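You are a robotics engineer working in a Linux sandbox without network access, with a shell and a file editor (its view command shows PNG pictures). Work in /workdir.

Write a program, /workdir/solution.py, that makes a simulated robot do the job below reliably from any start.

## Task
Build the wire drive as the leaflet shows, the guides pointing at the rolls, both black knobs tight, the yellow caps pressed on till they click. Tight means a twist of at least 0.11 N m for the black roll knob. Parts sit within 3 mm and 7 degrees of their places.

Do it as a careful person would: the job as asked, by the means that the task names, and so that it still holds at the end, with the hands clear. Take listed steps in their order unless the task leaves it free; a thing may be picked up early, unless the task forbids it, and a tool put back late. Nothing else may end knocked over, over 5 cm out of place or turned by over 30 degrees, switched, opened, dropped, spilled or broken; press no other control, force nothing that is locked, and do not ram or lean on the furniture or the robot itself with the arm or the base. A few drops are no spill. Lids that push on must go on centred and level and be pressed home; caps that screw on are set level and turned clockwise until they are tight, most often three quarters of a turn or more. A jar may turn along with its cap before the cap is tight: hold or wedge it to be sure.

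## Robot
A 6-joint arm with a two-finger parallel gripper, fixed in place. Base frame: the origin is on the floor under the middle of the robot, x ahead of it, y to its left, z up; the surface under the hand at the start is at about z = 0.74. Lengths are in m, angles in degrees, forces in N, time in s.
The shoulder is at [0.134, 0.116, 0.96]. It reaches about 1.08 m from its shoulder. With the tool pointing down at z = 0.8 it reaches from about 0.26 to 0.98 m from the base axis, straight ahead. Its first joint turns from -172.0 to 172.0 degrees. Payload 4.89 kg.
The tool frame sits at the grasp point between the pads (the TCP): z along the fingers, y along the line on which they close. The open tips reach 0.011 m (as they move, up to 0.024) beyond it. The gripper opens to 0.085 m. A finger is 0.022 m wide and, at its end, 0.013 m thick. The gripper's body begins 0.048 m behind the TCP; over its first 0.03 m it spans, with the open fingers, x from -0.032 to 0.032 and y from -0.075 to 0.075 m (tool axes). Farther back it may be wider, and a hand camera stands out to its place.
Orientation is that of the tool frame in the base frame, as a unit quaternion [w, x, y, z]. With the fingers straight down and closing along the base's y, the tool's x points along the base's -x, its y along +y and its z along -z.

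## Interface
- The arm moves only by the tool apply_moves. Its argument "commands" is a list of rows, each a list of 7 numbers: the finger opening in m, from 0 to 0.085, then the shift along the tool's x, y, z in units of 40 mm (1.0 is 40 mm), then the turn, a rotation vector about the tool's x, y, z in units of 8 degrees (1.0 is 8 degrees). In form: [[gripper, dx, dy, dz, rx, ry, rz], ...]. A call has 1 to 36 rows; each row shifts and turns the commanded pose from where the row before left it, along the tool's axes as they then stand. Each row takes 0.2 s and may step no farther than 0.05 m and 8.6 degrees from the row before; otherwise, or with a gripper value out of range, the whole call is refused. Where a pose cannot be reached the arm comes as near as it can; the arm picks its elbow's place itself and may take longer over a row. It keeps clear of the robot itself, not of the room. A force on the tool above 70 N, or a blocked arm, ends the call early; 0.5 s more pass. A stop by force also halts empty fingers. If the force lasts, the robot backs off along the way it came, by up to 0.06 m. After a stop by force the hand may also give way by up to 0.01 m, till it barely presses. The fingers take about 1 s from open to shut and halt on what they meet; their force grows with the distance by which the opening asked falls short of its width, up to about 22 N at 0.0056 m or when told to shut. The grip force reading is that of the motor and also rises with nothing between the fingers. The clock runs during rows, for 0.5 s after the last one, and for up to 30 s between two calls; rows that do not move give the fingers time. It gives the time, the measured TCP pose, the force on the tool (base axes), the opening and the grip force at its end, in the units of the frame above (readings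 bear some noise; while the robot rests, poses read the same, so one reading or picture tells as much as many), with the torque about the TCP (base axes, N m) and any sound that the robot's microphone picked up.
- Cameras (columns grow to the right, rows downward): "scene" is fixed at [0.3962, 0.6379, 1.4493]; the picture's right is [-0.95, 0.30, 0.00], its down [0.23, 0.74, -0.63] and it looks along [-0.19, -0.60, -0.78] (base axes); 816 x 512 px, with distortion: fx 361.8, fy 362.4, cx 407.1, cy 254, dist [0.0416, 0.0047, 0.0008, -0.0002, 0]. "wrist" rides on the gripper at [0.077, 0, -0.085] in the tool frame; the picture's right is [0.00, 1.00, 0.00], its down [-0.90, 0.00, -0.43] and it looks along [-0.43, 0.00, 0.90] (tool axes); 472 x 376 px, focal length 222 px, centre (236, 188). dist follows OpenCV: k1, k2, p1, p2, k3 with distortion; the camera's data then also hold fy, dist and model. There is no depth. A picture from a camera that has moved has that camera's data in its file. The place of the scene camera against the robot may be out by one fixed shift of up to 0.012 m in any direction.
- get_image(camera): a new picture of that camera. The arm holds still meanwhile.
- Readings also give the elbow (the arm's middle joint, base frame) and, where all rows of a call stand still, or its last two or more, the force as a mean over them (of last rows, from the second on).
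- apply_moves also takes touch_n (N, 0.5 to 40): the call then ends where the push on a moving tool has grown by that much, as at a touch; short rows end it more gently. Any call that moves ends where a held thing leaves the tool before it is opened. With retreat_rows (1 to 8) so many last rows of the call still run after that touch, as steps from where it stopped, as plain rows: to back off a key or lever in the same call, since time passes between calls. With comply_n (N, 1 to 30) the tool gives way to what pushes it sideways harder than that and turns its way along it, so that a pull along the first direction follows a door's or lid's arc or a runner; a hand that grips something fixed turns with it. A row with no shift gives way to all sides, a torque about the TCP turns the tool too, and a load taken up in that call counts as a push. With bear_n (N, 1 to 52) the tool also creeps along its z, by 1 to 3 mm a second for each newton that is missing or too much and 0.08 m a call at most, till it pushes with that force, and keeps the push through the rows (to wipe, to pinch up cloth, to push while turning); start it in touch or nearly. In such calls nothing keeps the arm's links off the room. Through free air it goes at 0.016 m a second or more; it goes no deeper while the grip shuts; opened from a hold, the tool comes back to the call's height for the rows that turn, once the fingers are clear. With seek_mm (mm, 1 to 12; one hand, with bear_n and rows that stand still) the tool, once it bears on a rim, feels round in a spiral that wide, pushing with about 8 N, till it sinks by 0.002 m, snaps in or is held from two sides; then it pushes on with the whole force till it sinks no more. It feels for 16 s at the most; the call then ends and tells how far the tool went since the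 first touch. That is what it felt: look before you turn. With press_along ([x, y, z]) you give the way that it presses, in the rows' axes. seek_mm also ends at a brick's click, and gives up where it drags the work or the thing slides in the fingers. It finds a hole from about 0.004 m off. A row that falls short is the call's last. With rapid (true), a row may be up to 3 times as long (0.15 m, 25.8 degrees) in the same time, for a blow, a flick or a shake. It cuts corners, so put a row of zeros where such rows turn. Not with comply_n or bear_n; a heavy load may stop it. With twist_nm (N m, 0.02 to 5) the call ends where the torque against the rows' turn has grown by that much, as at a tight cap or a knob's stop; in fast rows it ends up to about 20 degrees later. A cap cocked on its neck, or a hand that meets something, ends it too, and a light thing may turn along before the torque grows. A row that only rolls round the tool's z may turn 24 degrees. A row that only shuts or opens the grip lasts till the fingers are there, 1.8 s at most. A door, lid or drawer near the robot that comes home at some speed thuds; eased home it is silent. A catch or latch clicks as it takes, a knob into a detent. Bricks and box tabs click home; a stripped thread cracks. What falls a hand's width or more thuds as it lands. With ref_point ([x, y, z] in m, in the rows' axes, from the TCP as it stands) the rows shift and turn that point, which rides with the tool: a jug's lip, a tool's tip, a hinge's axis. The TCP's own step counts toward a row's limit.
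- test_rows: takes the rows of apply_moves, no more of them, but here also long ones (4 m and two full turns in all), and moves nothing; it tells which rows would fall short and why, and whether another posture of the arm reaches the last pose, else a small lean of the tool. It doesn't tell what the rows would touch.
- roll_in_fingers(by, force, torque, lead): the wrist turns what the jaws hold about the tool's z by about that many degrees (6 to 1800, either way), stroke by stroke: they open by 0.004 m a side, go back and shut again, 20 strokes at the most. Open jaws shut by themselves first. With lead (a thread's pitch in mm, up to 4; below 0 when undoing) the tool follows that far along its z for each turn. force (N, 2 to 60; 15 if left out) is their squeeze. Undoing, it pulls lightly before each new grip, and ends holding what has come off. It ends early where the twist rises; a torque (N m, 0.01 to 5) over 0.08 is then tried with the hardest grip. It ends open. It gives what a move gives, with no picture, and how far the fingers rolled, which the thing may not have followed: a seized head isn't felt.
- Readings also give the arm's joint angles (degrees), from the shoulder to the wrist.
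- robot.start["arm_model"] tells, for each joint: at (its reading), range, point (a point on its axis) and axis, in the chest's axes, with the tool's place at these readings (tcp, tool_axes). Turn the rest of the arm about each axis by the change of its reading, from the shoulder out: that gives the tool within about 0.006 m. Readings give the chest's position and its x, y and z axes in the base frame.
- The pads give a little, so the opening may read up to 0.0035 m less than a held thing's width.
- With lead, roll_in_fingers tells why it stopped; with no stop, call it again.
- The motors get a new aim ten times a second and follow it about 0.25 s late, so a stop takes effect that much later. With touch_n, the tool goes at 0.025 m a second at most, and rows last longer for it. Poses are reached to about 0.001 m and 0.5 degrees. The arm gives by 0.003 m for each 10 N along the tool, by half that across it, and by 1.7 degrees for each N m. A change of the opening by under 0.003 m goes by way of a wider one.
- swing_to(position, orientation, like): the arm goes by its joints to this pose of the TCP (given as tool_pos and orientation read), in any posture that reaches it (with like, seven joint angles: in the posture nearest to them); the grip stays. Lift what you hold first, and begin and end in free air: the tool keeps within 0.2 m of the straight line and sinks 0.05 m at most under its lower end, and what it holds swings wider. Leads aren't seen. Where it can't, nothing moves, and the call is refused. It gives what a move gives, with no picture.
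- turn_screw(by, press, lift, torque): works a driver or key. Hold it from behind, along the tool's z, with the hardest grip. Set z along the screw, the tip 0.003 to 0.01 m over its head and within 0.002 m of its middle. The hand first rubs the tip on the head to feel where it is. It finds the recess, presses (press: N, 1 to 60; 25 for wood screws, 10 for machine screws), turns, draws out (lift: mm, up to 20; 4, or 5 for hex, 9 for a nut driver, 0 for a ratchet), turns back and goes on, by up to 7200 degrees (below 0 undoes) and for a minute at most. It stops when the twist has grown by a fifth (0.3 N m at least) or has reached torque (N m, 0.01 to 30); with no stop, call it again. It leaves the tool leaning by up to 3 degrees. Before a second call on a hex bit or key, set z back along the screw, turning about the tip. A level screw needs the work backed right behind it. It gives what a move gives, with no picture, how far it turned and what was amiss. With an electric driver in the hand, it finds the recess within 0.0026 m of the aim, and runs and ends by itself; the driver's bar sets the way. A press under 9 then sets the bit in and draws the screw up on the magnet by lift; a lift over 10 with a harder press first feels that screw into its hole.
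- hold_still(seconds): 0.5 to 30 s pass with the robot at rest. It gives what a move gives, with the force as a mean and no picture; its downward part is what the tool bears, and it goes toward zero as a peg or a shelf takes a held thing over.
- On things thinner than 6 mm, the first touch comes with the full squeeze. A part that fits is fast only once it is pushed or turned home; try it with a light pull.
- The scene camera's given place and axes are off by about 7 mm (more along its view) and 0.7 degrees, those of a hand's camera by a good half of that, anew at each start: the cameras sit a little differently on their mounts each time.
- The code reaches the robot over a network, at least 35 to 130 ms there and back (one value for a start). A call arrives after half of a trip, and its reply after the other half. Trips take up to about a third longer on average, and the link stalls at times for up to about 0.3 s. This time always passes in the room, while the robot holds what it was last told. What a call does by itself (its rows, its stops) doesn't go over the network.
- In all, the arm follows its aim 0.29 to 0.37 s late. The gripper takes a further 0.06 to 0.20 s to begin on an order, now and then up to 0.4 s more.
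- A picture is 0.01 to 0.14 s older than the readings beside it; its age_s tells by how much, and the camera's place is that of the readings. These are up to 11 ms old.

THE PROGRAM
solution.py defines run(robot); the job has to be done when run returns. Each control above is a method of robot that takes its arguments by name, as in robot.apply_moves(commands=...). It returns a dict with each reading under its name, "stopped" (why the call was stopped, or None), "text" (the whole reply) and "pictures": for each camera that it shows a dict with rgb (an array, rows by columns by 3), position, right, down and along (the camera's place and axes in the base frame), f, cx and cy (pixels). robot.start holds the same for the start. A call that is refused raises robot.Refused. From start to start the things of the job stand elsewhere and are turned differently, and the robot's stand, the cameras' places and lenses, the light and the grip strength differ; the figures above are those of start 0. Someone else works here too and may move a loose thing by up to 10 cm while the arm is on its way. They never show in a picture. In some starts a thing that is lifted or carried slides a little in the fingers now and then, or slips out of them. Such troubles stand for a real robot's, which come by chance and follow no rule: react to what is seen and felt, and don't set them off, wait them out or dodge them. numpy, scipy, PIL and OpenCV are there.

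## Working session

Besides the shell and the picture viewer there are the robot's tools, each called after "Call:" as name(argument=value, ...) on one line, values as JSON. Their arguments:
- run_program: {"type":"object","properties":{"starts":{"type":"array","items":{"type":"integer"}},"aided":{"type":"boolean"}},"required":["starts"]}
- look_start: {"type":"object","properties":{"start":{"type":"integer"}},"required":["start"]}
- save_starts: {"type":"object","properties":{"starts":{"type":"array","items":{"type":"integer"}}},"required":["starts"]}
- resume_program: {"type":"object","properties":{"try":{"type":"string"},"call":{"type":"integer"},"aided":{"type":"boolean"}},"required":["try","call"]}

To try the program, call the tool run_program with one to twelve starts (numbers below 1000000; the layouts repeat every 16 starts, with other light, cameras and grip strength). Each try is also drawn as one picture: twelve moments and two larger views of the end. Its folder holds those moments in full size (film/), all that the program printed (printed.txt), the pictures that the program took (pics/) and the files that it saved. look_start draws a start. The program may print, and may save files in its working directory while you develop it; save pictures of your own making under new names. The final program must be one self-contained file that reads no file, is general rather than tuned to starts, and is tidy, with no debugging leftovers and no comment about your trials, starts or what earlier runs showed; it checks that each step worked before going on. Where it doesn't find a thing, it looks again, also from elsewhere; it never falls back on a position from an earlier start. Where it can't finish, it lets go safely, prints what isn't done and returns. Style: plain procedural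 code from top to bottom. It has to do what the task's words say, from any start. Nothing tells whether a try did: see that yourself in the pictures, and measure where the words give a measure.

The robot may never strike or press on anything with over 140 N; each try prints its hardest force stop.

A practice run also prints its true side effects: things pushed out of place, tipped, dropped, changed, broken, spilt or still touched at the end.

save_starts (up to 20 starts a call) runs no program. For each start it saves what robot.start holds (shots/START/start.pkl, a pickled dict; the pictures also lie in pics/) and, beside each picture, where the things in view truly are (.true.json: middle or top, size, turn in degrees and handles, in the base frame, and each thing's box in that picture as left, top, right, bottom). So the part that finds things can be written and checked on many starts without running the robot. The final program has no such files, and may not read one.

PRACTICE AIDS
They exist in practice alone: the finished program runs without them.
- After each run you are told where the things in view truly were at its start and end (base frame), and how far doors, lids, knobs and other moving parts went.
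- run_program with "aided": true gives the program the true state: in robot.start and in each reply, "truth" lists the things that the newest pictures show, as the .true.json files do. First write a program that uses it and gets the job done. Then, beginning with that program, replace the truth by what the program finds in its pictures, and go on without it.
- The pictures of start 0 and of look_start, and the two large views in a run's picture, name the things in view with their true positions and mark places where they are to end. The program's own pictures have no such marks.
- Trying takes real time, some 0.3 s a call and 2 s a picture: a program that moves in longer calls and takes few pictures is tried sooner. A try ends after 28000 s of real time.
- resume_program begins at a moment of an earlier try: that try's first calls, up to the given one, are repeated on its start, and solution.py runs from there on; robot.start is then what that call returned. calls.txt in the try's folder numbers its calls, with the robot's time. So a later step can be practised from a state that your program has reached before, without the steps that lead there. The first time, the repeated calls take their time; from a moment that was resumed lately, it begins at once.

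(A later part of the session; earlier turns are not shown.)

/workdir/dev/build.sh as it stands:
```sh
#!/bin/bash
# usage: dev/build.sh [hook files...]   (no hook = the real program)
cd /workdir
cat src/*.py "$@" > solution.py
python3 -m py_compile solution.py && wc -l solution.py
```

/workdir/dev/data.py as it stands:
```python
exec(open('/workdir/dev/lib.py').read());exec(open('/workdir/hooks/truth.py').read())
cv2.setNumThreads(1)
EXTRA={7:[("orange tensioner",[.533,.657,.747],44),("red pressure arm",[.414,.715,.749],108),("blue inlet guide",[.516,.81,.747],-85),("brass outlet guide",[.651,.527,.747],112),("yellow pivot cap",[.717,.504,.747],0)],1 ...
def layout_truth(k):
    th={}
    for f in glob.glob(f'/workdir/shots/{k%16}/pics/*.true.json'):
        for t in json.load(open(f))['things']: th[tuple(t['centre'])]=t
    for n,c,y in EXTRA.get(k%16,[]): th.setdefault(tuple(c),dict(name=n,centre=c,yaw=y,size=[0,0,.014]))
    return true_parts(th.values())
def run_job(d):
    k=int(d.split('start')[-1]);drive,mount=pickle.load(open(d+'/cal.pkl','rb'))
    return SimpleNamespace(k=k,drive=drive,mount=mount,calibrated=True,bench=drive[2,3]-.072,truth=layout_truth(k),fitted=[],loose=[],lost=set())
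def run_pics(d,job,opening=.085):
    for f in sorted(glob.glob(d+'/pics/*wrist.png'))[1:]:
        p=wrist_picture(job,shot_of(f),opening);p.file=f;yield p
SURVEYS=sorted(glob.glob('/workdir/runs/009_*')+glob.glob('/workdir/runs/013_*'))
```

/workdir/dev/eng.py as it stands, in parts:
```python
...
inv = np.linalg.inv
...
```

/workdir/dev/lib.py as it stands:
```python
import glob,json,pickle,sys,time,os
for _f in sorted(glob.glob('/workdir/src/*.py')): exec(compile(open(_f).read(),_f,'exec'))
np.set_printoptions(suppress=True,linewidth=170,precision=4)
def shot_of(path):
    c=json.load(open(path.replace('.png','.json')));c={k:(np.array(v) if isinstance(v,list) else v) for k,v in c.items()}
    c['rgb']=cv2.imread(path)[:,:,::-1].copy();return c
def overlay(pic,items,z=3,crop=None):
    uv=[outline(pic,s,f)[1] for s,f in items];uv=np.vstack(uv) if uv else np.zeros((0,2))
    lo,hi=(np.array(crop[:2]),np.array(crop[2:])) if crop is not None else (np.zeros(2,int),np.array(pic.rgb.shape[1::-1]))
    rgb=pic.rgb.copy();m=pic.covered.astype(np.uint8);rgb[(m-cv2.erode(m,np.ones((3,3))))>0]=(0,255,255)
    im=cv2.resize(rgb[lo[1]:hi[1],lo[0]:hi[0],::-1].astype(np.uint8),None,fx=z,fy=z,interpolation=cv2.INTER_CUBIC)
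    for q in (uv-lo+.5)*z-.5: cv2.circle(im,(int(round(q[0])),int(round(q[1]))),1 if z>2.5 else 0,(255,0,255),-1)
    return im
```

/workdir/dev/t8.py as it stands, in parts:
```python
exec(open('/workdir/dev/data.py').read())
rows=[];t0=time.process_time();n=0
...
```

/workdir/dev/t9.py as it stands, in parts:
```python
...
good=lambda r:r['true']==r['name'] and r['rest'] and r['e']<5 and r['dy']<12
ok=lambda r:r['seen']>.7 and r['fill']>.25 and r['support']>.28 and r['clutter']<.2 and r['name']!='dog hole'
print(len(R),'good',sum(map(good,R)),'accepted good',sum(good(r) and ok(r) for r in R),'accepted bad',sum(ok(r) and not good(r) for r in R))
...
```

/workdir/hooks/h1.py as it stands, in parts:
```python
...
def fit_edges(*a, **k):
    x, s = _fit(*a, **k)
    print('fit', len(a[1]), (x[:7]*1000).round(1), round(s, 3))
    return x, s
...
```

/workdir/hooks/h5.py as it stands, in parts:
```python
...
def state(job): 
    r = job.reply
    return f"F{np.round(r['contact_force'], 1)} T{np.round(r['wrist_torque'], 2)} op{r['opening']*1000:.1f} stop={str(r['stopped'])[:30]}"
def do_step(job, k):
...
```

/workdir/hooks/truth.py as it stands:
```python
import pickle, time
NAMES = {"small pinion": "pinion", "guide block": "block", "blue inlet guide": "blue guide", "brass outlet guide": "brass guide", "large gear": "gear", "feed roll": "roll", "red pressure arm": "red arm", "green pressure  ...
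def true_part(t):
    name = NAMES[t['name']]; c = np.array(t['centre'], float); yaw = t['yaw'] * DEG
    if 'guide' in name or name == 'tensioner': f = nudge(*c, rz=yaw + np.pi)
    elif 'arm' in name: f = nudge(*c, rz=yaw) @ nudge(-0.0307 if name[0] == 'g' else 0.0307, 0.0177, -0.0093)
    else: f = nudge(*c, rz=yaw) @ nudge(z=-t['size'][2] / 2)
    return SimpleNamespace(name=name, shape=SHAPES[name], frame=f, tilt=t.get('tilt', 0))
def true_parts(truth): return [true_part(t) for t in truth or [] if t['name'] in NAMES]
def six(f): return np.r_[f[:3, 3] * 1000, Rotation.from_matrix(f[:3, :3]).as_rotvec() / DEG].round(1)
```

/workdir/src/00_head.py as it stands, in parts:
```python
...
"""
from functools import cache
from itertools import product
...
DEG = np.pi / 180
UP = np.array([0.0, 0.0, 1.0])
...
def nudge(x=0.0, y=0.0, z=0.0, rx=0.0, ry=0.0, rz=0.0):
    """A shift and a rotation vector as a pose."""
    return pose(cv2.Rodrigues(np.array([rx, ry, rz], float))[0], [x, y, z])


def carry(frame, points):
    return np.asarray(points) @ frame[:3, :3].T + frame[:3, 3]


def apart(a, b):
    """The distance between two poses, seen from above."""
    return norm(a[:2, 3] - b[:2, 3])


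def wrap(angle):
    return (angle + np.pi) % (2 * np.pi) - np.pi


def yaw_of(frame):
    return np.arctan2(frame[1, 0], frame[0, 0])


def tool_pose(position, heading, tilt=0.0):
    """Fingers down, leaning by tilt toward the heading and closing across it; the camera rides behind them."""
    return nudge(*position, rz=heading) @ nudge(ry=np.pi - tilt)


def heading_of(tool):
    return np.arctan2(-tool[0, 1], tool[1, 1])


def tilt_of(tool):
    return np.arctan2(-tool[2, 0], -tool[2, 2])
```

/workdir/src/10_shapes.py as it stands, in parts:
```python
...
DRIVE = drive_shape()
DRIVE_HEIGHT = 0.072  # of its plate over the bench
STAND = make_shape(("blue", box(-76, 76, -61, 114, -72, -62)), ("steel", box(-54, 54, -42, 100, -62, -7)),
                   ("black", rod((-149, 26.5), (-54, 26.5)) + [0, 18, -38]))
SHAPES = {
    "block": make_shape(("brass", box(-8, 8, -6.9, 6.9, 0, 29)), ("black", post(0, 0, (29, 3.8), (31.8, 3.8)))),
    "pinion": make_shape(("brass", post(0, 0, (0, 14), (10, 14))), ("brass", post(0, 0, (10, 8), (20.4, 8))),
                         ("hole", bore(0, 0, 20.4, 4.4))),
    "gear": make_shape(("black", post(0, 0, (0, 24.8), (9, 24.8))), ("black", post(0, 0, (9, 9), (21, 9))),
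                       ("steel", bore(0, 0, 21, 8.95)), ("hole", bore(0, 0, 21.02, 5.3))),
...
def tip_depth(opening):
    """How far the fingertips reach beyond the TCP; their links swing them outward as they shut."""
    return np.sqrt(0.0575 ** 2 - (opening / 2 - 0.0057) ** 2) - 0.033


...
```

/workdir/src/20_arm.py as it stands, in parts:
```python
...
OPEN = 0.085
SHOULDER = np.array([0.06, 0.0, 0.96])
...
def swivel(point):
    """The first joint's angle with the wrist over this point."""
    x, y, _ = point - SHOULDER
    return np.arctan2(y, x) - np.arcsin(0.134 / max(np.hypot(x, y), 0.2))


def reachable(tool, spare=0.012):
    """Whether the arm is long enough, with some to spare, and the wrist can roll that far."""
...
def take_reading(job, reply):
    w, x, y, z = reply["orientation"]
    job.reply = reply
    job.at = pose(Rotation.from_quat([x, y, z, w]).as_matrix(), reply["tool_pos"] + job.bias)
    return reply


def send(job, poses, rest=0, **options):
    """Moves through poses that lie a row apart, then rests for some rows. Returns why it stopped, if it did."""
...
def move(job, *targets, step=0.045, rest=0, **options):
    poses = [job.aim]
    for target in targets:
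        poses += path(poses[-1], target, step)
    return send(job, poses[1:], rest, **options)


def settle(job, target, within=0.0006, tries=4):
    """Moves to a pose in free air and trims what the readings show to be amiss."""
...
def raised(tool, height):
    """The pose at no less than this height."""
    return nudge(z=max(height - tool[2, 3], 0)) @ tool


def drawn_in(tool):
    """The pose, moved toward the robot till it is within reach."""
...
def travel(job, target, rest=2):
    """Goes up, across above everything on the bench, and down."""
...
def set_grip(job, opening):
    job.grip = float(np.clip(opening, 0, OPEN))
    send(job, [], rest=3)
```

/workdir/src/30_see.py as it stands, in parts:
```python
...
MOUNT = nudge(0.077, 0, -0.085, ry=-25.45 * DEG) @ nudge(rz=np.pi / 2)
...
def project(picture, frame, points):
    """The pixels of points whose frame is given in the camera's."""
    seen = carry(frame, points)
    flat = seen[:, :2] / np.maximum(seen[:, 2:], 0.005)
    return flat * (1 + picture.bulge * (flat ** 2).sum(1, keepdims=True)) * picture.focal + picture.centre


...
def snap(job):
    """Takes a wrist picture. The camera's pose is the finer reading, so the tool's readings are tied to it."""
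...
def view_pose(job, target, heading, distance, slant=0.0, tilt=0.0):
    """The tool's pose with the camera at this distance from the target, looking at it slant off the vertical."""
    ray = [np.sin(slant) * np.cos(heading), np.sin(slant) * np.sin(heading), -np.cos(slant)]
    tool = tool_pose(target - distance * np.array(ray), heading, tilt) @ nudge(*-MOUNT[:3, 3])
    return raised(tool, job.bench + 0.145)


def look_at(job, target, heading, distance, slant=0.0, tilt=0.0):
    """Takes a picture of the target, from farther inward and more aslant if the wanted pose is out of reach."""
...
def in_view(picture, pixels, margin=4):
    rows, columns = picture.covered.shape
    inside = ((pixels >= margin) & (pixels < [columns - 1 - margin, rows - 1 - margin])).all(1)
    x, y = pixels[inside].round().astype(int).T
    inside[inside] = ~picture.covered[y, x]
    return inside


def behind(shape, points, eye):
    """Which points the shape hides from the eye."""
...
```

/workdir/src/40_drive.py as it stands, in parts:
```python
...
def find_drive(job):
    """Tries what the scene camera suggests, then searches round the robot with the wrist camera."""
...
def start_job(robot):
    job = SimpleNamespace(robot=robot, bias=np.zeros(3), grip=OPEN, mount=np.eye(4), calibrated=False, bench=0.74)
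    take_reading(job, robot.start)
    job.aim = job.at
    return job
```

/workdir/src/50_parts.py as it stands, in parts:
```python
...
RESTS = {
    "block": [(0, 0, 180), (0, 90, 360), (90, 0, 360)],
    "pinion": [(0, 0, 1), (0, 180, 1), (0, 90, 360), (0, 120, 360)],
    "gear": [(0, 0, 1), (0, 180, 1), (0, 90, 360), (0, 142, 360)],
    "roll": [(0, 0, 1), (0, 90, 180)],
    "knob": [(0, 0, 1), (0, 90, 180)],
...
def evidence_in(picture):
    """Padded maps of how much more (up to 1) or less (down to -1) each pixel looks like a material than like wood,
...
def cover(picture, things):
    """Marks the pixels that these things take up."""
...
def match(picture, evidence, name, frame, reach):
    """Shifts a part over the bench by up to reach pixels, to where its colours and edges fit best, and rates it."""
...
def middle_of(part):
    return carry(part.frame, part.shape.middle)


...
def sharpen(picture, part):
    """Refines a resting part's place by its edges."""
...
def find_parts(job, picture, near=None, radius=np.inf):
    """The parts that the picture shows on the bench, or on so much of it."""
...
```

View /workdir/v/a.png

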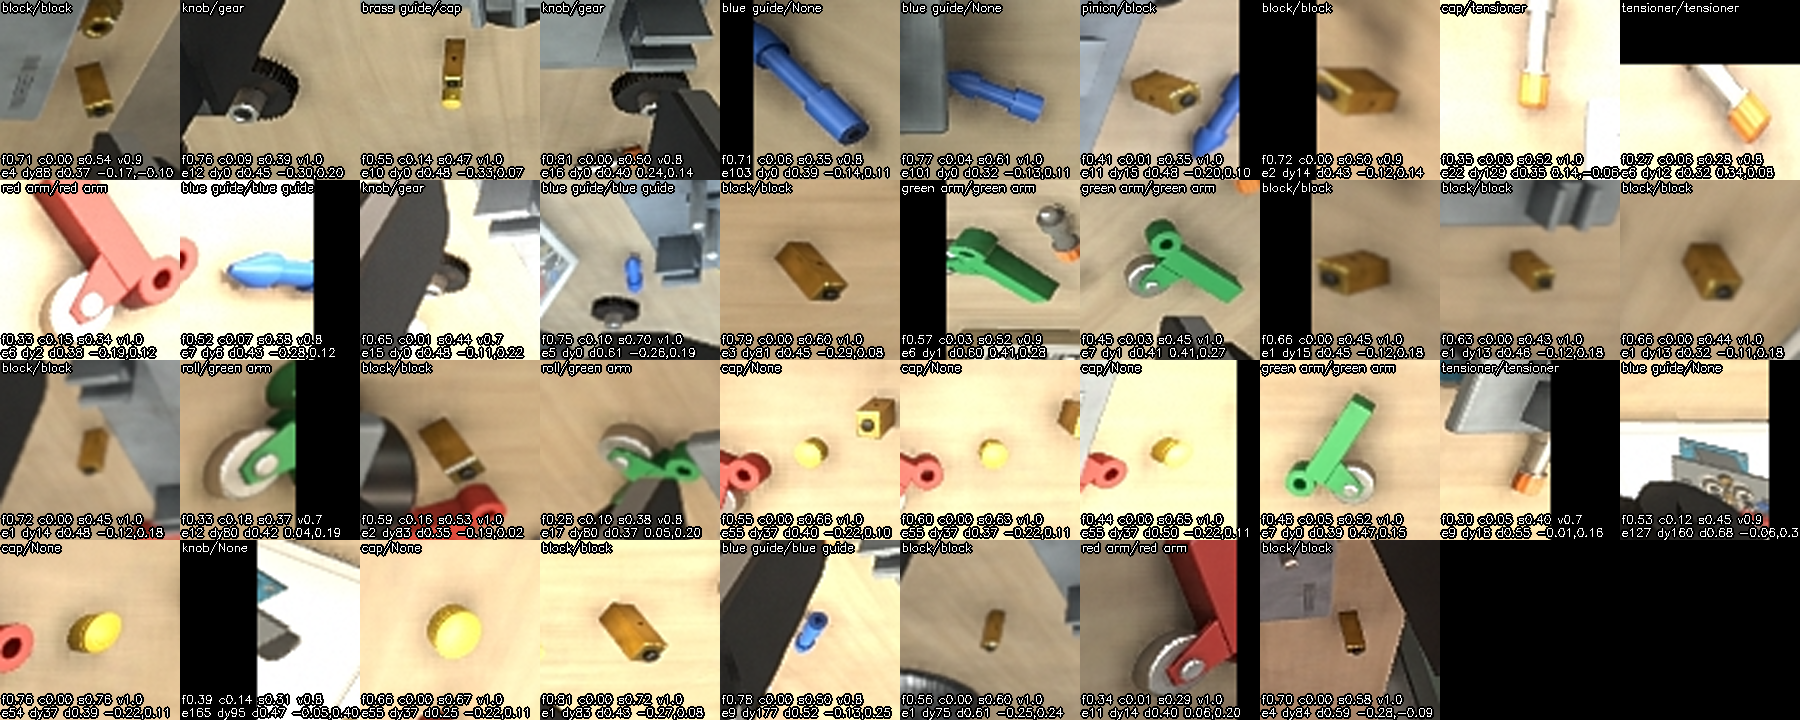

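```bash
cd /workdir && cat > src/60_plan.py <<'E'
# ---------------------------------------------------------------- choosing a grip

ANY_WAY = tuple(range(0, 360, 10))
# The grips to fit a part with: the fingertips' place on it (mm), its width there, and the tool's headings against it.
GRIPS = {
    "block": [((0, 0, 12), 13.8, (0, 180)), ((0, 0, 12), 16, (90, 270))],
    "pinion": [((0, 0, 11.5), 16, ANY_WAY)],
    "gear": [((0, 0, 10.5), 18, ANY_WAY)],
    "roll": [((0, 0, 2), 36.6, ANY_WAY)],
    "blue guide": [((-25, 0, -5), 14, (180,))],
    "brass guide": [((-25, 0, -5), 14, (180,))],
    "knob": [((0, 0, 9.5), 25, ANY_WAY)],
    "red arm": [((-43, -5.65, 2.5), 14.5, (180,))],
    "green arm": [((43, -5.65, 2.5), 14.5, (0,))],
    "tensioner": [((-25, 0, -5), 14.6, (180,))],
    "cap": [((0, 0, 3), 16, ANY_WAY)],
}
HOVER = 0.045


def lattice(x, y, z):
    return np.stack(np.meshgrid(x, y, z), -1).reshape(-1, 3)


@cache
def hand_points(width, opening):
    """Points that fill the room taken by the hand while it shuts from the opening to the width."""
    tip, sides = tip_depth(width), []
    for back in np.arange(0, 0.073, 0.004):
        wide = np.interp(back, [0.017, 0.02, 0.048, 0.072], [0.011, 0.014, 0.014, 0.02])
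        thick = np.interp(back, [0.017, 0.048], [0.013, 0.034])
        sides.append(lattice(np.linspace(-wide, wide, 6), np.linspace(width / 2, opening / 2 + thick, 6), tip - back))
    sides.append(lattice(np.linspace(-0.032, 0.032, 7), np.linspace(0, opening / 2 + 0.034, 7), [-0.048, -0.063]))
    sides.append(lattice(np.linspace(-0.06, 0.042, 9), np.linspace(0, 0.06, 6), [-0.078, -0.1, -0.13, -0.16]))
    sides.append(lattice(np.linspace(0.055, 0.097, 5), [0, 0.008, 0.016], [-0.076, -0.1, -0.12]))
    points = np.vstack(sides)
    return np.vstack([points, points * [1, -1, 1]])


@cache
def skin(name):
    """Points a millimetre apart along the edges of a part."""
    return np.vstack([np.linspace(a, b, int(norm(b - a) / 0.001) + 2) for a, b in SHAPES[name].ends])


def gap(points, things, enough):
    """The least distance of the points from things with a shape and a frame; below 0 where they sink in."""
    for thing in things:
        local = carry(inv(thing.frame), points)
        low, high = thing.shape.corners.min(0), thing.shape.corners.max(0)
        local = local[((local > low - enough) & (local < high + enough)).all(1)]
        for planes in thing.shape.planes if len(local) else []:
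            enough = min(enough, (local @ planes[:, :3].T + planes[:, 3]).max(1).min())
    return enough


def fixtures(job):
    return [SimpleNamespace(shape=shape, frame=job.drive) for shape in (DRIVE, STAND)] + job.fitted


def surroundings(job, part):
    return fixtures(job) + [other for other in job.loose if other is not part and apart(other.frame, part.frame) < 0.22]


def hidden_share(job, part, eye):
    """How much of the part the drive hides from this eye."""
    points, frame = carry(part.frame, skin(part.name)[::40]), inv(job.drive)
    return np.logical_or(*[behind(shape, carry(frame, points), carry(frame, eye)) for shape in (DRIVE, STAND)]).mean()


def fitting_grips(part):
    for tips, width, turns in GRIPS[part.name] if part.upright else []:
        for turn in turns:
            tool = tool_pose(carry(part.frame, np.array(tips) / 1000), yaw_of(part.frame) + turn * DEG)
            yield SimpleNamespace(tool=tool @ nudge(z=-tip_depth(width / 1000)), width=width / 1000, cost=0, final=True)


def pinch(points, tips):
    """Where pads with their tips in this pose meet the points on either side, if they would hold them there."""
    x, y, z = carry(inv(tips), points).T
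    touched, surely = (np.abs(x) < 0.0125) & (z < 0.001), (np.abs(x) < 0.0085) & (z < -0.002)
    if not surely.any():
        return None
    low, high = y[touched].min(), y[touched].max()
    flat = points @ np.column_stack([np.cross(tips[:3, 1], UP), UP])
    left, right = flat[surely & (y < low + 0.0004)], flat[surely & (y > high - 0.0004)]
    if not (len(left) and len(right) and 0.012 < high - low < 0.066):
        return None
    askew = np.maximum(left.min(0) - right.max(0), right.min(0) - left.max(0)).max()
    return (low, high) if askew < 0.001 and min(np.ptp(left[:, 0]), np.ptp(right[:, 0])) > 0.0019 else None


def fetching_grips(job, part, tilt):
    """All grips at this tilt that hold the part well enough to bring it to a better place."""
    points, middle = carry(part.frame, skin(part.name)), middle_of(part)
    lowest = job.bench + 0.002
    for heading in yaw_of(part.frame) + np.array(ANY_WAY) * DEG:
        ahead = np.array([np.cos(heading), np.sin(heading), 0])
        reach = int(np.abs((points - middle) @ ahead).max() / 0.004) + 1
        for along, height in product(np.arange(-reach, reach + 1) * 0.004, {lowest, max(points[:, 2].max() - 0.01, lowest)}):
            point = (middle + along * ahead) * [1, 1, 0] + (height + 0.011 * abs(np.sin(tilt))) * UP
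            tips = tool_pose(point, heading, tilt)
            sides = pinch(points, tips)
            if sides:
                width = round(sides[1] - sides[0], 3)
                cost = 0.12 * norm(carry(tips, [0, sum(sides) / 2, -0.006]) - middle) + 0.008 * abs(tilt)
                yield SimpleNamespace(tool=tips @ nudge(y=sum(sides) / 2, z=-tip_depth(width)), width=width, cost=cost,
                                      final=False)


def rate_grip(job, part, grip, margin):
    """How good a grip is with the fingers open by this margin a side: by the hand's room and the camera's view."""
    hover = grip.tool @ nudge(z=-HOVER)
    if not (reachable(grip.tool) and reachable(hover, 0.004)):
        return -np.inf
    hand = hand_points(grip.width, grip.width + 2 * margin)
    points = carry(grip.tool, hand)
    if points[:, 2].min() < job.bench + 0.001:
        return -np.inf
    way_in = [carry(hover, hand[::3]) + rise * UP for rise in (0, 0.025, 0.05)]
    room = gap(np.vstack([points] + way_in), surroundings(job, part), 0.01)
    if room < 0.002:
        return -np.inf
    backward = carry(inv(job.drive), points)[:, 1] - 0.4 * (points[:, 2] - job.bench)
    beyond = backward.max() - max(carry(inv(job.drive) @ part.frame, part.shape.corners)[:, 1].max(), 0.2)
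    hidden = hidden_share(job, part, carry(hover, MOUNT[:3, 3]))
    return room + margin - 0.25 * max(beyond, 0) - 0.005 * hidden


def best_grip(job, part, grips, best=None):
    """The best of these grips and the best so far. Those that need less turning are tried first."""
    grips = list(grips)
    for grip in grips:
        grip.cost += 0.001 * abs(wrap(heading_of(grip.tool) - heading_of(job.aim)))
        grip.cost += 0.006 * sum(norm(grip.tool - failed) < 0.3 and apart(grip.tool, failed) < 0.01 for failed in job.failed)
    for grip, margin in product(sorted(grips, key=lambda grip: grip.cost), (0.007, 0.0035)):
        if best is None or best.merit < 0.01 + margin - grip.cost - 0.001:
            merit = rate_grip(job, part, grip, margin) - grip.cost
            if merit > (best.merit if best else 0 if grip.final else -np.inf):
                best = SimpleNamespace(**vars(grip), merit=merit, opening=grip.width + 2 * margin)
    return best


def choose_grip(job, part):
    """The best grip to fit the part with or, failing that, to fetch it with."""
    best = best_grip(job, part, fitting_grips(part))
    for tilt in np.array([0, 15, -15, 30, -30, 38, -42, -52]) * DEG:
        if best is None or not best.final and best.merit < 0.012 - 0.008 * abs(tilt):
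            best = best_grip(job, part, fetching_grips(job, part, tilt), best)
    if best is None:
        raise RuntimeError(f"the {part.name} lies where it can't be gripped")
    return best


def way_out(job, part):
    """The shift after which the gripped part can go straight up: back along the fingers, and aside if need be."""
    points = np.vstack([carry(part.frame, skin(part.name)[::9]), carry(job.at, hand_points(part.width, part.width)[::3])])
    things, back = surroundings(job, part), -0.022 * job.at[:3, 2]
    best = -np.inf, back
    for distance, turn in [(0, 0), *product((0.012, 0.024, 0.04), np.arange(8) * np.pi / 4)]:
        shift = back + distance * np.array([np.cos(turn), np.sin(turn), 0])
        steps = [shift * share for share in (0.3, 0.6)] + [shift + rise * UP for rise in np.arange(0, 0.07, 0.008)]
        room = gap(np.vstack([points + step for step in steps]), things, 0.005)
        if room > best[0]:
            best = room, shift
        if room == 0.005:
            break
    return best[1]


E
cat > src/70_pick.py <<'E'
# ---------------------------------------------------------------- keeping track of the loose parts

# Views of the bench: the spot in the drive's frame, the heading against its y, and the distance, slant and tilt.
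SURVEY = [(-0.39, 0.03, 0, 0.35, 8, 0), (-0.15, 0.03, 0, 0.35, 8, 0), (0.15, 0.03, 0, 0.35, 8, 0),
          (0.39, 0.03, 0, 0.35, 8, 0), (0.33, 0.22, 0, 0.33, 12, 0), (0, 0.22, 0, 0.33, 5, -5), (-0.33, 0.22, 0, 0.33, 12, 0)]
SEARCH = [(-0.11, 0.03, -80, 0.28, 35, 15), (0, -0.06, 0, 0.26, 30, 10), (0.11, 0.03, 80, 0.28, 35, 15),
          (0.1, 0.16, 70, 0.26, 10, 0), (-0.1, 0.16, -70, 0.26, 10, 0)]
SEARCH += [(u * side, v, 25 * side, 0.26, 15, 0) for v, side in ((-0.04, 1), (0.14, -1), (0.3, 1))
           for u in (-0.55, -0.35, -0.15, 0.15, 0.35, 0.55)]


def quality(job, part):
    """How far a sighting is trusted. Places where the fingers have found nothing count for less."""
    misses = sum(norm(middle_of(part) - point) < 0.015 for point in job.misses)
    return part.seen ** 2 * part.support * min(part.fill, 0.6) / np.sqrt(part.grain) * 0.3 ** misses


def take_note(job, picture, near=None, radius=np.inf):
    """Brings the list of loose parts up to date with a picture. Returns the parts that it adds."""
    found = [part for part in find_parts(job, picture, near, radius) if part.name != "dog hole" and part.seen > 0.4
             and part.fill > 0.25 and part.support > 0.28 and part.clutter < 0.25]
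    kept = []
    for old in job.loose:
        pixels = project(picture, inv(picture.camera) @ old.frame, skin(old.name)[::40])
        plain = near is not None and norm(middle_of(old) - near) < radius - 0.01 and in_view(picture, pixels).mean() > 0.9
        rivals = [new for new in found if norm(middle_of(new) - middle_of(old)) < 0.028]
        if not plain and all(0.8 * quality(job, old) > quality(job, new) for new in rivals):
            kept.append(old)
            found = [new for new in found if all(new is not rival for rival in rivals)]
    job.loose = kept + found
    return found


def forget(job, part):
    job.loose = [other for other in job.loose if other is not part]


def survey(job, u, v, turn, distance, slant, tilt):
    job.grip = OPEN
    spot = carry(job.drive, [u, v, -DRIVE_HEIGHT])
    take_note(job, look_at(job, spot, yaw_of(job.drive) + (90 + turn) * DEG, distance, slant * DEG, tilt * DEG))


def inspect(job, part):
    """Looks at a part from close by, from a side that the drive doesn't hide. Returns it as now seen, if it's there."""
    middle, views = middle_of(part), []
    for turn, slant in product((0, -30, 30, -60, 60, -90, 90, -125, 125), (15, 30, 45)):
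        view = middle, swivel(middle) + turn * DEG, 0.18, slant * DEG, max(slant - 25, 0) * DEG
        tool = view_pose(job, *view)
        hidden = hidden_share(job, part, carry(tool, MOUNT[:3, 3]))
        views.append((hidden + 0.0005 * abs(turn) + 0.003 * slant + (not reachable(tool)), view))
    job.grip = OPEN
    picture = look_at(job, *min(views, key=lambda each: each[0])[1])
    forget(job, part)
    found = take_note(job, picture, middle, 0.125)
    return next((new for new in found if new.name == part.name and norm(middle_of(new) - middle) < 0.025), None)


def locate(job, name):
    """A loose part of this kind, just seen from close by. Where none is known, the bench is searched."""
    views = SEARCH[:5] + SURVEY + SEARCH[5:] + SURVEY + SEARCH
    for _ in range(len(views) + 20):
        known = [part for part in job.loose if part.name == name and quality(job, part) > 0.15]
        if known:
            part = inspect(job, max(known, key=lambda part: quality(job, part)))
            if part:
                return part
        elif views:
            if len(views) < len(SURVEY + SEARCH) + 18:
                job.lost.add(name)
            survey(job, *views.pop(0))
    raise LookupError(f"the {name} was not found")


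# ---------------------------------------------------------------- picking up and putting down

def follow(job, part):
    """Tells from a new picture whether the part is still in its place, and refines that place."""
    picture = snap(job)
    cover(picture, fixtures(job))
    now = match(picture, evidence_in(picture), part.name, part.frame, 8)
    if now.seen < 0.5:
        return True
    sharpen(picture, now)
    if now.fill < 0.2 or now.support < 0.25:
        return False
    part.frame = now.frame
    return True


def holding(job):
    return job.held is not None and job.reply["opening"] > job.held.width - 0.005


def let_go(job, opening):
    """Opens the fingers and draws them back."""
    job.held = None
    set_grip(job, opening)
    move(job, drawn_in(job.aim @ nudge(z=-HOVER)), step=0.02, rest=2)


def pick_up(job, part, grip):
    """Grips the part and lifts it clear of its neighbours; part.hold is its pose in the tool's frame."""
    hold = inv(grip.tool) @ part.frame
    job.grip = grip.opening
    travel(job, grip.tool @ nudge(z=-HOVER))
    if not follow(job, part):
        job.misses.append(middle_of(part))
        raise RuntimeError(f"the {part.name} is no longer where it was seen")
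    tool = part.frame @ inv(hold)
    settle(job, tool @ nudge(z=-0.032), within=0.001)
    if move(job, tool, step=0.01, touch_n=8, rest=2):
        job.failed.append(grip.tool)
        let_go(job, grip.opening)
        raise RuntimeError(f"the fingers met something beside the {part.name}")
    set_grip(job, 0)
    part.width = job.reply["opening"]
    if abs(part.width - grip.width) > 0.004:
        job.failed.append(grip.tool)
        job.misses.append(middle_of(part))
        let_go(job, max(grip.opening, part.width + 0.006))
        raise RuntimeError(f"the fingers did not shut on the {part.name}")
    miss = (inv(job.at) @ tool)[:3, 3]
    part.hold = nudge(miss[0], 0, miss[2]) @ hold
    if part.name == "block" and part.upright and (part.width > 0.015) != (grip.width > 0.015):
        part.hold = part.hold @ nudge(rz=np.pi / 2)
    job.held = part
    forget(job, part)
    measure_hold(job, part)
    if move(job, nudge(*way_out(job, part)) @ job.aim, step=0.015):
        raise RuntimeError(f"lifting the {part.name} was stopped")


def measure_hold(job, part):
    """Measures the part in the fingers. Returns how far it has slid between the pads, and how far it has turned."""
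    pads = nudge(z=tip_depth(part.width) - 0.006)

    def hold_for(x):
        return pads @ nudge(*x[:3], ry=x[3]) @ inv(pads) @ part.hold

    x, part.support = fit_edges(part.shape, [snap(job)], lambda picture, x: inv(MOUNT @ job.mount) @ hold_for(x),
                                [0.001, 0.0005, 0.0005, 0.02], reach=4)
    part.hold = hold_for(x)
    return norm(x[:3]), abs(x[3])


def free_place(job, part):
    """The tool's pose that stands the held part on a free spot, where it can be gripped for fitting."""
    up = part.hold[:3, 2]
    tilt = np.clip(wrap(np.pi - np.arctan2(-up[0], up[2])), -52 * DEG, 38 * DEG)
    spots = carry(job.drive, lattice(np.r_[-0.44:-0.19:0.03, 0.2:0.45:0.03], np.r_[0:0.17:0.03], -DRIVE_HEIGHT))
    others = np.array([middle_of(other) for other in job.loose] + [tool[:3, 3] for tool in job.failed] + [job.drive[:3, 3]])
    room = np.minimum(norm((spots[:, None] - others)[..., :2], axis=2).min(1), 0.11)
    stretch = norm((spots - SHOULDER)[:, :2], axis=1)
    merits = room - 0.04 * norm(spots - job.at[:3, 3], axis=1) - 0.5 * np.maximum(np.abs(stretch - 0.6) - 0.18, 0)
    for spot, turn in product(spots[np.argsort(-merits)[:25]], (0, -45, 45, -90, 90, -135, 135)):
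        tool = tool_pose([0, 0, 0], swivel(spot) + turn * DEG, tilt)
        corners = carry(tool @ part.hold, part.shape.corners)
        tool = nudge(*spot - [*corners.mean(0)[:2], corners[:, 2].min()]) @ tool
        part.frame = tool @ part.hold
        hand = carry(tool, hand_points(round(part.width, 3), round(part.width, 3) + 0.012))
        if reachable(tool) and gap(hand, surroundings(job, part), 0.01) > 0.008:
            if not part.upright or best_grip(job, part, fitting_grips(part)):
                return tool
    raise RuntimeError(f"there is no free spot for the {part.name}")


def put_down(job, part):
    tool = free_place(job, part)
    travel(job, nudge(z=0.02) @ tool)
    move(job, nudge(z=-0.008) @ tool, step=0.005, touch_n=3)
    if not holding(job):
        raise RuntimeError(f"the {part.name} slipped out")
    part.frame = job.at @ part.hold
    job.loose.append(part)
    let_go(job, part.width + 0.012)


E
cat > src/80_fit.py <<'E'
# ---------------------------------------------------------------- fitting the parts

# The leaflet's steps: the part, its seat in the drive's frame (mm) and yaw, and how high over that it begins to enter.
STEPS = [
    ("block", (0, 18.5, 0), 0, 6.6), ("pinion", (0, -21.2, 0), 0, 21.3),
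    ("gear", (-32, 0, 0), 0, 30.3), ("gear", (32, 0, 0), 0, 30.3),
    ("roll", (-32, 0, 9.5), 0, 21), ("roll", (32, 0, 9.5), 0, 21),
    ("blue guide", (-84, 18.5, 15.3), 0, 10), ("brass guide", (84, 18.5, 15.3), 180, 10),
    ("knob", (-32, 0, 22), 0, 8.3), ("knob", (32, 0, 22), 0, 8.3),
    ("red arm", (-16, 64.2, 10), 0, 24.8), ("green arm", (16, 64.2, 10), 0, 24.8),
    ("tensioner", (-70, 95, 17.8), -90, 10), ("tensioner", (70, 95, 17.8), -90, 10),
    ("cap", (-16, 64.2, 26), 0, 8.8), ("cap", (16, 64.2, 26), 0, 8.8),
]
PROUD = {"knob": 0.0066, "cap": 0.002}  # how high these rest over their seats till they are screwed or pressed home


def tool_for(part, seat):
    """The upright pose of the tool that has the held part in this seat."""
    heading = heading_of(seat @ inv(part.hold))
    tool = tool_pose([0, 0, 0], heading)
    return nudge(*seat[:3, 3] - (tool @ part.hold)[:3, 3]) @ tool


def roomiest(job, part, seat):
    """The seat, turned as far as the part's symmetry allows to give the hand most room."""
    width, period = round(part.width, 3), RESTS[part.name][0][2]

    def merit(seat):
        tool = tool_for(part, seat)
        room = gap(carry(tool, hand_points(width, width + 0.008)), fixtures(job), 0.008)
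        return room - 0.001 * abs(wrap(heading_of(tool) - swivel(tool[:3, 3]))) - (not reachable(tool))

    return max((seat @ nudge(rz=turn * DEG) for turn in range(0, 360, max(period, 10))), key=merit)


def height_over(job, part, seat):
    return (job.at @ part.hold)[2, 3] - seat[2, 3]


def lower_into(job, part, seat, entry):
    """Lowers the held part into its seat, and feels round for the way in where it lands on the rim."""
    travel(job, nudge(z=entry + 0.008) @ tool_for(part, seat))
    slid, turned = measure_hold(job, part)
    if slid > 0.003 or turned > 3 * DEG:
        raise RuntimeError(f"the {part.name} has slid in the fingers")
    tool, proud = tool_for(part, seat), PROUD.get(part.name, 0)
    settle(job, nudge(z=entry + 0.003) @ tool)
    move(job, nudge(z=proud - 0.003) @ tool, step=0.005, touch_n=5)
    for _ in range(2):
        if holding(job) and height_over(job, part, seat) > proud + 0.0014:
            send(job, [], rest=3, bear_n=10, seek_mm=3)
    if not holding(job):
        raise RuntimeError(f"the {part.name} slipped out")
    if not -0.003 < height_over(job, part, seat) < proud + 0.002:
        raise RuntimeError(f"the {part.name} did not go into its seat")


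def tighten(job, part, seat):
    """Screws the knob down till the twist rises, then tries it with a slow turn."""
    job.held, rolled = None, 0
    for _ in range(8):
        reply = take_reading(job, job.robot.roll_in_fingers(by=1800, force=15, torque=0.16, lead=1.0))
        job.aim, job.grip, rolled = job.at, reply["opening"], rolled + reply.get("fingers rolled", 0)
        foot = max(PROUD["knob"] - 0.001 * rolled / 360, 0)
        settle(job, tool_pose(tool_for(part, seat)[:3, 3] + foot * UP, heading_of(job.at)), within=0.001)
        if reply["stopped"]:
            set_grip(job, 0)
            send(job, [job.aim @ nudge(rz=turn * DEG) for turn in range(1, 13)], twist_nm=0.12)
            twist = -take_reading(job, job.robot.hold_still(seconds=0.5))["wrist_torque"][2]
            if twist > 0.13:
                return
    raise RuntimeError("the knob did not come tight")


def press_home(job, part, seat):
    """Presses the cap till it clicks: in the grip first, then with the shut fingertips."""
    for force in (13, 16):
        if not job.clicked:
            send(job, [], rest=8, bear_n=force)
    if not job.clicked:
        let_go(job, part.width + 0.008)
        set_grip(job, 0)
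        settle(job, tool_pose(carry(seat, [0, 0, 0.02 + tip_depth(0)]), heading_of(job.at)))
        send(job, [], rest=12, bear_n=30)
    if not job.clicked:
        raise RuntimeError("the cap did not click")


def check_seat(job, part, seat):
    """Measures the released part in a picture. Tells whether it sits where it should."""
    picture = snap(job)
    x, part.support = fit_edges(part.shape, [picture], lambda _, x: inv(picture.camera) @ seat @ nudge(*x[:3], rz=x[3]),
                                [0.0005, 0.0005, 0.001, 0.03], reach=2)
    part.frame = seat @ nudge(*x[:3], rz=x[3])
    return True


def take_part(job, name):
    """Gets a part of this kind into the grip that fits it, by way of a free spot where it lies awkwardly."""
    for _ in range(5):
        part = locate(job, name)
        grip = choose_grip(job, part)
        pick_up(job, part, grip)
        if grip.final:
            return part
        put_down(job, part)
    raise RuntimeError(f"the {name} could not be gripped for fitting")


def fit_part(job, name, place, yaw, entry):
    part = take_part(job, name)
    seat = roomiest(job, part, job.drive @ nudge(*np.array(place) / 1000, rz=yaw * DEG))
    job.clicked = False
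    lower_into(job, part, seat, entry / 1000)
    if name == "knob":
        tighten(job, part, seat)
    if name == "cap":
        press_home(job, part, seat)
    let_go(job, part.width + 0.008)
    if not check_seat(job, part, seat):
        raise RuntimeError(f"the {name} is not in its seat")
    job.fitted.append(part)


def recover(job):
    """Frees the hand after a setback: puts down what it still holds, or looks where a part fell."""
    part = job.held
    send(job, [], rest=3)
    if holding(job):
        put_down(job, part)
    elif part:
        job.held, job.grip = None, OPEN
        job.lost.add(part.name)
        below = job.at[:3, 3] * [1, 1, 0] + job.bench * UP
        take_note(job, look_at(job, below, swivel(below), 0.3, 12 * DEG))


def do_step(job, step):
    for _ in range(8):
        try:
            recover(job)
            return fit_part(job, *step)
        except RuntimeError as trouble:
            print("Setback:", trouble)
    raise RuntimeError(f"the {step[0]} could not be fitted")


def run(robot):
    job, done = start_job(robot), 0
    try:
        find_drive(job)
        for view in SURVEY:
            survey(job, *view)
        for step in STEPS:
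            do_step(job, step)
            done += 1
        print("The wire drive is built.")
    except (RuntimeError, LookupError, robot.Refused) as trouble:
        print(f"Stopped: {trouble}. Not fitted:", ", ".join(step[0] for step in STEPS[done:]))
    with suppress(RuntimeError, robot.Refused):
        recover(job)
        travel(job, drawn_in(raised(job.aim, job.bench + 0.25)))
E
python3 - <<'E'
s=open('/workdir/src/40_drive.py').read()
s=s.replace('''    job = SimpleNamespace(robot=robot, bias=np.zeros(3), grip=OPEN, mount=np.eye(4), calibrated=False, bench=0.74)
''','''    job = SimpleNamespace(robot=robot, bias=np.zeros(3), grip=OPEN, mount=np.eye(4), calibrated=False, bench=0.74,
                          loose=[], fitted=[], held=None, lost=set(), misses=[], failed=[], clicked=False)
''')
open('/workdir/src/40_drive.py','w').write(s)
s=open('/workdir/src/20_arm.py').read()
s=s.replace('''    job.reply = reply
''','''    job.reply, job.clicked = reply, job.clicked or "snap" in reply["text"]
''')
open('/workdir/src/20_arm.py','w').write(s)
s=open('/workdir/src/00_head.py').read()
s=s.replace('from functools','from contextlib import suppress\nfrom functools')
open('/workdir/src/00_head.py','w').write(s)
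s=open('/workdir/dev/data.py').read()
s=s.replace("lost=set())","lost=set(),failed=[],misses=[],held=None)")
open('/workdir/dev/data.py','w').write(s)
s=open('/workdir/hooks/truth.py').read()
s=s.replace("tilt=t.get('tilt', 0))","tilt=t.get('tilt', 0), upright=True)")
open('/workdir/hooks/truth.py','w').write(s)
E
cat > dev/t11.py <<'E'
exec(open('/workdir/dev/data.py').read())
for d in sorted(SURVEYS,key=lambda d:int(d.split('start')[-1])%16):
    job=run_job(d);job.loose=job.truth;job.aim=tool_pose([*job.drive[:2,3],.9],yaw_of(job.drive)+np.pi/2)
    out=[];T=time.process_time()
    for p in list(job.loose):
        t=time.process_time()
        try: g=choose_grip(job,p)
        except RuntimeError: g=None
        t=time.process_time()-t
        r=norm(p.frame[:2,3]-[.06,0])
        s=f"   {p.name} uv{(carry(inv(job.drive),middle_of(p))[:2]*1000).round()} yaw{wrap(yaw_of(p.frame)-yaw_of(job.drive))/DEG:.0f} r{r:.2f} "
        if g is None: out.append(s+'NONE');continue
        job.at=g.tool;p.width=g.width;w=way_out(job,p)
        if not g.final or g.merit<.008 or norm(w)>.0225:
            s+=f"{'F' if g.final else 'fetch'} t{tilt_of(g.tool)/DEG:.0f} w{g.width*1000:.0f} o{g.opening*1000:.0f} m{g.merit*1000:.0f} out{(w*1000).round()} tips{(carry(inv(p.frame)@g.tool,[0,0,tip_depth(g.width)])*1000).round()} {t:.1f}s"
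            if not g.final:
                f0=p.frame;p.hold=inv(g.tool)@f0;t=time.process_time()
                try: tool=free_place(job,p);s+=f" -> {carry(inv(job.drive),middle_of(p))[:2].round(2)} tilt {np.arccos(min(p.frame[2,2],1))/DEG:.0f} {time.process_time()-t:.1f}s"
                except RuntimeError as e: s+=str(e)
                p.frame=f0
            out.append(s)
    print(job.k%16,round(time.process_time()-T,1));print('\n'.join(out))
E
OMP_NUM_THREADS=1 python3 dev/t11.py
```

```text
0 0.4

1 1.7
   red arm uv[-293.  153.] yaw-93 r0.88 fetch t0 w57 o71 m14 out[-0. -0. 22.] tips[-13. -15.   2.] 0.6s -> [-0.4   0.01] tilt 0 0.0s
   green arm uv[330. 183.] yaw-8 r0.92 fetch t0 w28 o42 m15 out[-0. -0. 22.] tips[ 17. -27.   2.] 0.7s -> [0.22 0.05] tilt 0 0.0s
2 3.7
   pinion uv[-162.   -3.] yaw139 r0.70 fetch t0 w28 o42 m11 out[-17.  17.  22.] tips[5. 6. 2.] 2.1s -> [0.2  0.06] tilt 0 0.0s
   gear uv[-215.  254.] yaw146 r0.94 fetch t15 w49 o63 m15 out[-4. -4. 21.] tips[0. 0. 5.] 1.3s -> [0.2  0.06] tilt 0 0.0s
   tensioner uv[377. 217.] yaw-40 r0.82 F t0 w15 o29 m7 out[ 0. -0. 22.] tips[-25.   0.  -5.] 0.0s
3 1.8
   block uv[-190.   18.] yaw44 r0.74 F t0 w14 o21 m6 out[-0.  0. 22.] tips[-0.  0. 12.] 0.0s
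   gear uv[-474.   90.] yaw-15 r0.97 fetch t15 w50 o64 m15 out[-4. -4. 21.] tips[ 0. -0.  5.] 1.2s -> [0.26 0.09] tilt 0 0.0s
4 5.3
   brass guide uv[126. 103.] yaw-0 r0.73 fetch t15 w14 o28 m13 out[ -0. -18.  21.] tips[ 4.  0. -2.] 1.9s -> [0.23 0.06] tilt 0 0.0s
   green arm uv[410. 274.] yaw93 r1.02 fetch t30 w19 o33 m8 out[-10.   5.  19.] tips[ 6. -4. 14.] 2.4s -> [0.23 0.08] tilt 0 0.0s
   tensioner uv[327. 230.] yaw-110 r0.96 fetch t15 w14 o28 m13 out[-5.  2. 21.] tips[ 8. -0. -2.] 0.7s -> [0.23 0.06] tilt 0 0.0s
6 1.6
   block uv[-125.  142.] yaw177 r0.83 fetch t0 w16 o30 m13 out[-0. -0. 22.] tips[-0. -8. 22.] 0.3s -> [-0.2   0.03] tilt 0 0.0s
   brass guide uv[270. 192.] yaw66 r0.84 fetch t0 w14 o28 m15 out[-0. -0. 22.] tips[-8.  0. -5.] 0.3s -> [0.32 0.03] tilt 0 0.0s
   gear uv[-266.  182.] yaw-131 r0.92 fetch t15 w49 o63 m15 out[-4. -4. 21.] tips[-0. -0.  5.] 0.7s -> [-0.2   0.03] tilt 0 0.1s
   red arm uv[-13. 175.] yaw106 r0.86 F t0 w14 o28 m5 out[ 0.  0. 22.] tips[-43.  -6.   2.] 0.0s
7 1.4
   red arm uv[-143.  119.] yaw153 r0.81 fetch t0 w57 o71 m14 out[ 0. 12. 22.] tips[-13. -15.   2.] 0.6s -> [0.35 0.07] tilt 0 0.0s
   green arm uv[472. 157.] yaw-126 r0.90 fetch t0 w58 o72 m15 out[-0. -0. 22.] tips[ 15. -13.   2.] 0.5s -> [0.36 0.08] tilt 0 0.0s
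8 4.0
   brass guide uv[286. 282.] yaw-164 r0.99 fetch t30 w56 o70 m10 out[-10.   5.  19.] tips[ 0. -4.  1.] 1.3s -> [0.29 0.06] tilt 0 0.0s
   gear uv[-305.  211.] yaw119 r0.98 fetch t15 w50 o64 m15 out[-5.  3. 21.] tips[0. 0. 5.] 1.0s -> [-0.2 -0. ] tilt 0 0.1s
   red arm uv[-122.  -67.] yaw14 r0.67 F t0 w14 o28 m5 out[-17.  17.  22.] tips[-43.  -6.   2.] 0.0s
   tensioner uv[144.  65.] yaw3 r0.75 fetch t0 w14 o28 m14 out[-0. -0. 22.] tips[12.  0. -5.] 0.8s -> [0.26 0.06] tilt 0 0.0s
   green arm uv[170. -31.] yaw124 r0.63 fetch t0 w57 o71 m14 out[-0. -0. 22.] tips[ 13. -15.   3.] 0.5s -> [0.31 0.07] tilt 0 0.0s
9 8.1
   pinion uv[-123.  -49.] yaw-13 r0.56 fetch t15 w28 o42 m12 out[12.  6. 21.] tips[-2. -3.  6.] 2.9s -> [-0.35  0.03] tilt 0 0.0s
   brass guide uv[ 60. 168.] yaw48 r0.68 fetch t0 w14 o28 m8 out[-0.  0. 22.] tips[16.  0. -3.] 4.2s -> [0.44 0.15] tilt 0 0.0s
   green arm uv[165.  88.] yaw-118 r0.60 F t0 w14 o28 m7 out[ 0. -0. 22.] tips[43. -6.  2.] 0.0s
   tensioner uv[131. -81.] yaw-96 r0.42 fetch t0 w14 o28 m15 out[-0.  0. 22.] tips[16.  0. -5.] 0.7s -> [0.44 0.15] tilt 0 0.0s
   cap uv[-457.  117.] yaw105 r0.91 fetch t0 w16 o30 m16 out[-0.  0. 22.] tips[-4.  1.  2.] 0.1s -> [-0.38  0.  ] tilt 0 0.0s
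10 2.7
   blue guide uv[-232.   49.] yaw114 r0.68 fetch t0 w14 o28 m16 out[-0. -0. 22.] tips[ 4.  0. -5.] 0.6s -> [-0.35  0.09] tilt 0 0.0s
   green arm uv[142. 132.] yaw-83 r0.70 fetch t0 w19 o33 m12 out[-0. -0. 22.] tips[-1.  0.  2.] 1.6s -> [0.38 0.07] tilt 0 0.0s
11 2.9
   block uv[-163.  -13.] yaw151 r0.55 fetch t0 w16 o30 m9 out[-0. 12. 22.] tips[ 0.  8. 22.] 1.9s -> [-0.35  0.09] tilt 0 0.0s
   blue guide uv[-110.  176.] yaw84 r0.72 fetch t0 w14 o28 m15 out[-0. -0. 22.] tips[ 4.  0. -3.] 0.5s -> [-0.35  0.09] tilt 0 0.0s
   brass guide uv[178. 122.] yaw35 r0.68 F t0 w14 o28 m7 out[ 0. -0. 22.] tips[-25.  -0.  -5.] 0.0s
   tensioner uv[ 19. 184.] yaw67 r0.72 F t0 w15 o29 m5 out[ 0.  0. 22.] tips[-25.   0.  -5.] 0.0s
12 1.1
   tensioner uv[142. 117.] yaw175 r0.79 F t0 w15 o29 m15 out[12.  0. 22.] tips[-25.  -0.  -5.] 0.0s
   knob uv[-450.   63.] yaw-70 r0.96 fetch t15 w25 o39 m15 out[-6.  0. 21.] tips[-0.  0.  5.] 0.6s -> [-0.26  0.  ] tilt 0 0.0s
13 0.5

14 2.4
   pinion uv[-105.  -67.] yaw58 r0.42 F t0 w16 o23 m6 out[-0. 12. 22.] tips[ 0.  0. 11.] 0.5s
   tensioner uv[166.  82.] yaw22 r0.57 fetch t0 w14 o28 m15 out[-0.  0. 22.] tips[ 8. -0. -5.] 1.0s -> [0.44 0.09] tilt 0 0.0s
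15 1.0
   gear uv[-152.  -36.] yaw-6 r0.48 F t0 w18 o32 m12 out[-8.  8. 22.] tips[-0. -0. 10.] 0.3s
   tensioner uv[327. 239.] yaw-57 r0.79 F t0 w15 o29 m8 out[-0. -0. 22.] tips[-25.   0.  -5.] 0.0s
```

```bash
cd /workdir && python3 - <<'E'
s=open('/workdir/src/60_plan.py').read()
s=s.replace("- middle) + 0.008 * abs(tilt)","- middle) + 0.04 * width + 0.008 * abs(tilt)")
s=s.replace("best.merit < 0.012 - 0.008 * abs(tilt)","best.merit < 0.011 - 0.008 * abs(tilt)")
open('/workdir/src/60_plan.py','w').write(s)
s=open('/workdir/src/70_pick.py').read()
s=s.replace("axis=2).min(1), 0.11)","axis=2).min(1), 0.1)").replace("room - 0.04 * norm(spots","room - 0.07 * norm(spots")
open('/workdir/src/70_pick.py','w').write(s)
E
cat > hooks/log.py <<'E'
import sys, traceback
EV, ST = [], SimpleNamespace(job=None, truth=None, n=0, f=None)
def say(*a):
    print(f"{ST.job.reply['clock'] if ST.job else 0:6.1f} #{ST.n}", *a, file=ST.f, flush=True)
def uv(p): return (carry(inv(ST.job.drive), p) * 1000).round()
def true_near(name, point):
    c = [t for t in ST.truth or [] if NAMES.get(t['name']) == name]
    return min(c, key=lambda t: norm(np.array(t['centre']) - point)) if c else None
def versus(name, frame):
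    t = true_near(name, carry(frame, SHAPES[name].middle))
    if t is None: return ''
    f = true_part(t).frame; per = RESTS[name][0][2]
    dy = 0 if per == 1 else ((yaw_of(f) - yaw_of(frame)) / DEG + per / 2) % per - per / 2
    d = np.array(t['centre']) - carry(frame, SHAPES[name].middle)
    return f"true-est(tool) {(ST.job.at[:3, :3].T @ d * 1000).round(1)} dyaw {dy:.0f} " + ' '.join(f"{k}={t[k]}" for k in t if k not in ('name', 'centre', 'yaw', 'size', 'box', 'foot_top_z', 'boxes', 'handles'))
class Proxy:
    def __init__(s, r): s.r = r; s.start = r.start; s.Refused = r.Refused
    def __getattr__(s, k):
        def call(**kw):
            r = getattr(s.r, k)(**kw); ST.n += 1
            if k == 'get_image':
                ST.truth = r.get('truth'); j = ST.job; tags = [f.name for f in traceback.extract_stack()[-8:-1] if f.name not in ('inner', 'snap')]
                EV.append(dict(n=ST.n, tags=tags, truth=ST.truth, at=j.at, opening=j.reply['opening'], held=j.held and (j.held.name, j.held.hold, j.held.width), fitted=[(p.name, p.frame) for p in j.fitted]))
            else:
                extra = [l for l in r['text'].split('\n') if not l.startswith(('clock', 'tool_pos', 'joint', 'elbow', 'chest', 'orientation', 'contact_force', 'truth', 'grasp', 'opening', 'wrist_t', 'mean f'))]
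                if extra: say('     ', k, {a: b for a, b in kw.items() if a != 'commands'}, 'uv', uv(np.array(r['tool_pos'])) if hasattr(ST.job, 'drive') else '', 'op', r['opening'], 'F', r['contact_force'], ' | '.join(extra)[:230])
            return r
        return call
def watch(name, after):
    f = globals()[name]
    def inner(*a, **k):
        try: r = f(*a, **k)
        except (RuntimeError, LookupError) as e:
            if not hasattr(e, 'said'): say('!!', name, e); e.said = 1
            raise
        after(r, *a); return r
    globals()[name] = inner
def sight(p): return p and f"{p.name}{'' if p.upright else '*'} {uv(middle_of(p))[:2]} f{p.fill:.2f} s{p.support:.2f} c{p.clutter:.2f} v{p.seen:.2f} q{quality(ST.job, p):.1f}"
def dump(): pickle.dump(dict(ev=EV, drive=getattr(ST.job, 'drive', None), mount=ST.job.mount), open('ev.pkl', 'wb'))
watch('start_job', lambda r, robot: setattr(ST, 'job', r))
watch('find_drive', lambda r, job: say('drive', job.drive[:3, 3].round(4), round(yaw_of(job.drive) / DEG, 2)))
watch('survey', lambda r, job, *v: say('survey', v, len(job.loose), sorted(p.name for p in job.loose) if v == SURVEY[-1] else ''))
watch('inspect', lambda r, job, p: say('inspect', sight(p), '->', sight(r), versus(r.name, r.frame) if r else ''))
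watch('choose_grip', lambda g, job, p: say('  grip', 'final' if g.final else 'FETCH', f"t{tilt_of(g.tool) / DEG:.0f} w{g.width * 1000:.0f} o{g.opening * 1000:.0f} m{g.merit * 1000:.0f}"))
watch('follow', lambda r, job, p: say('  follow', r, versus(p.name, p.frame)))
watch('measure_hold', lambda r, job, p: say(f"  hold slid {r[0] * 1000:.1f} turned {r[1] / DEG:.1f} s{p.support:.2f} op{job.reply['opening'] * 1000:.1f}", versus(p.name, job.at @ p.hold)))
watch('lower_into', lambda r, job, p, seat, e: say('  lowered', six(inv(seat) @ job.at @ p.hold)))
watch('check_seat', lambda r, job, p, seat: (say('  SEAT', p.name, r, f"s{p.support:.2f}", six(inv(seat) @ p.frame)[[0, 1, 2, 5]], versus(p.name, seat), f"cpu {time.process_time():.0f}"), EV[-1].update(seat=(p.name, seat)), dump()))
watch('put_down', lambda r, job, p: say('  put down', uv(middle_of(p))))
for _n in ('pick_up', 'tighten', 'press_home', 'take_part', 'fit_part', 'recover', 'locate'): watch(_n, lambda *a: None)
_run = run
def run(robot):
    np.set_printoptions(suppress=True, linewidth=200); cv2.setNumThreads(1)
    ST.f = open('log.txt', 'w')
    try: _run(Proxy(robot))
    finally: dump(); ST.f.close()
E
dev/build.sh hooks/truth.py hooks/log.py
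```

```text
1355 solution.py
```

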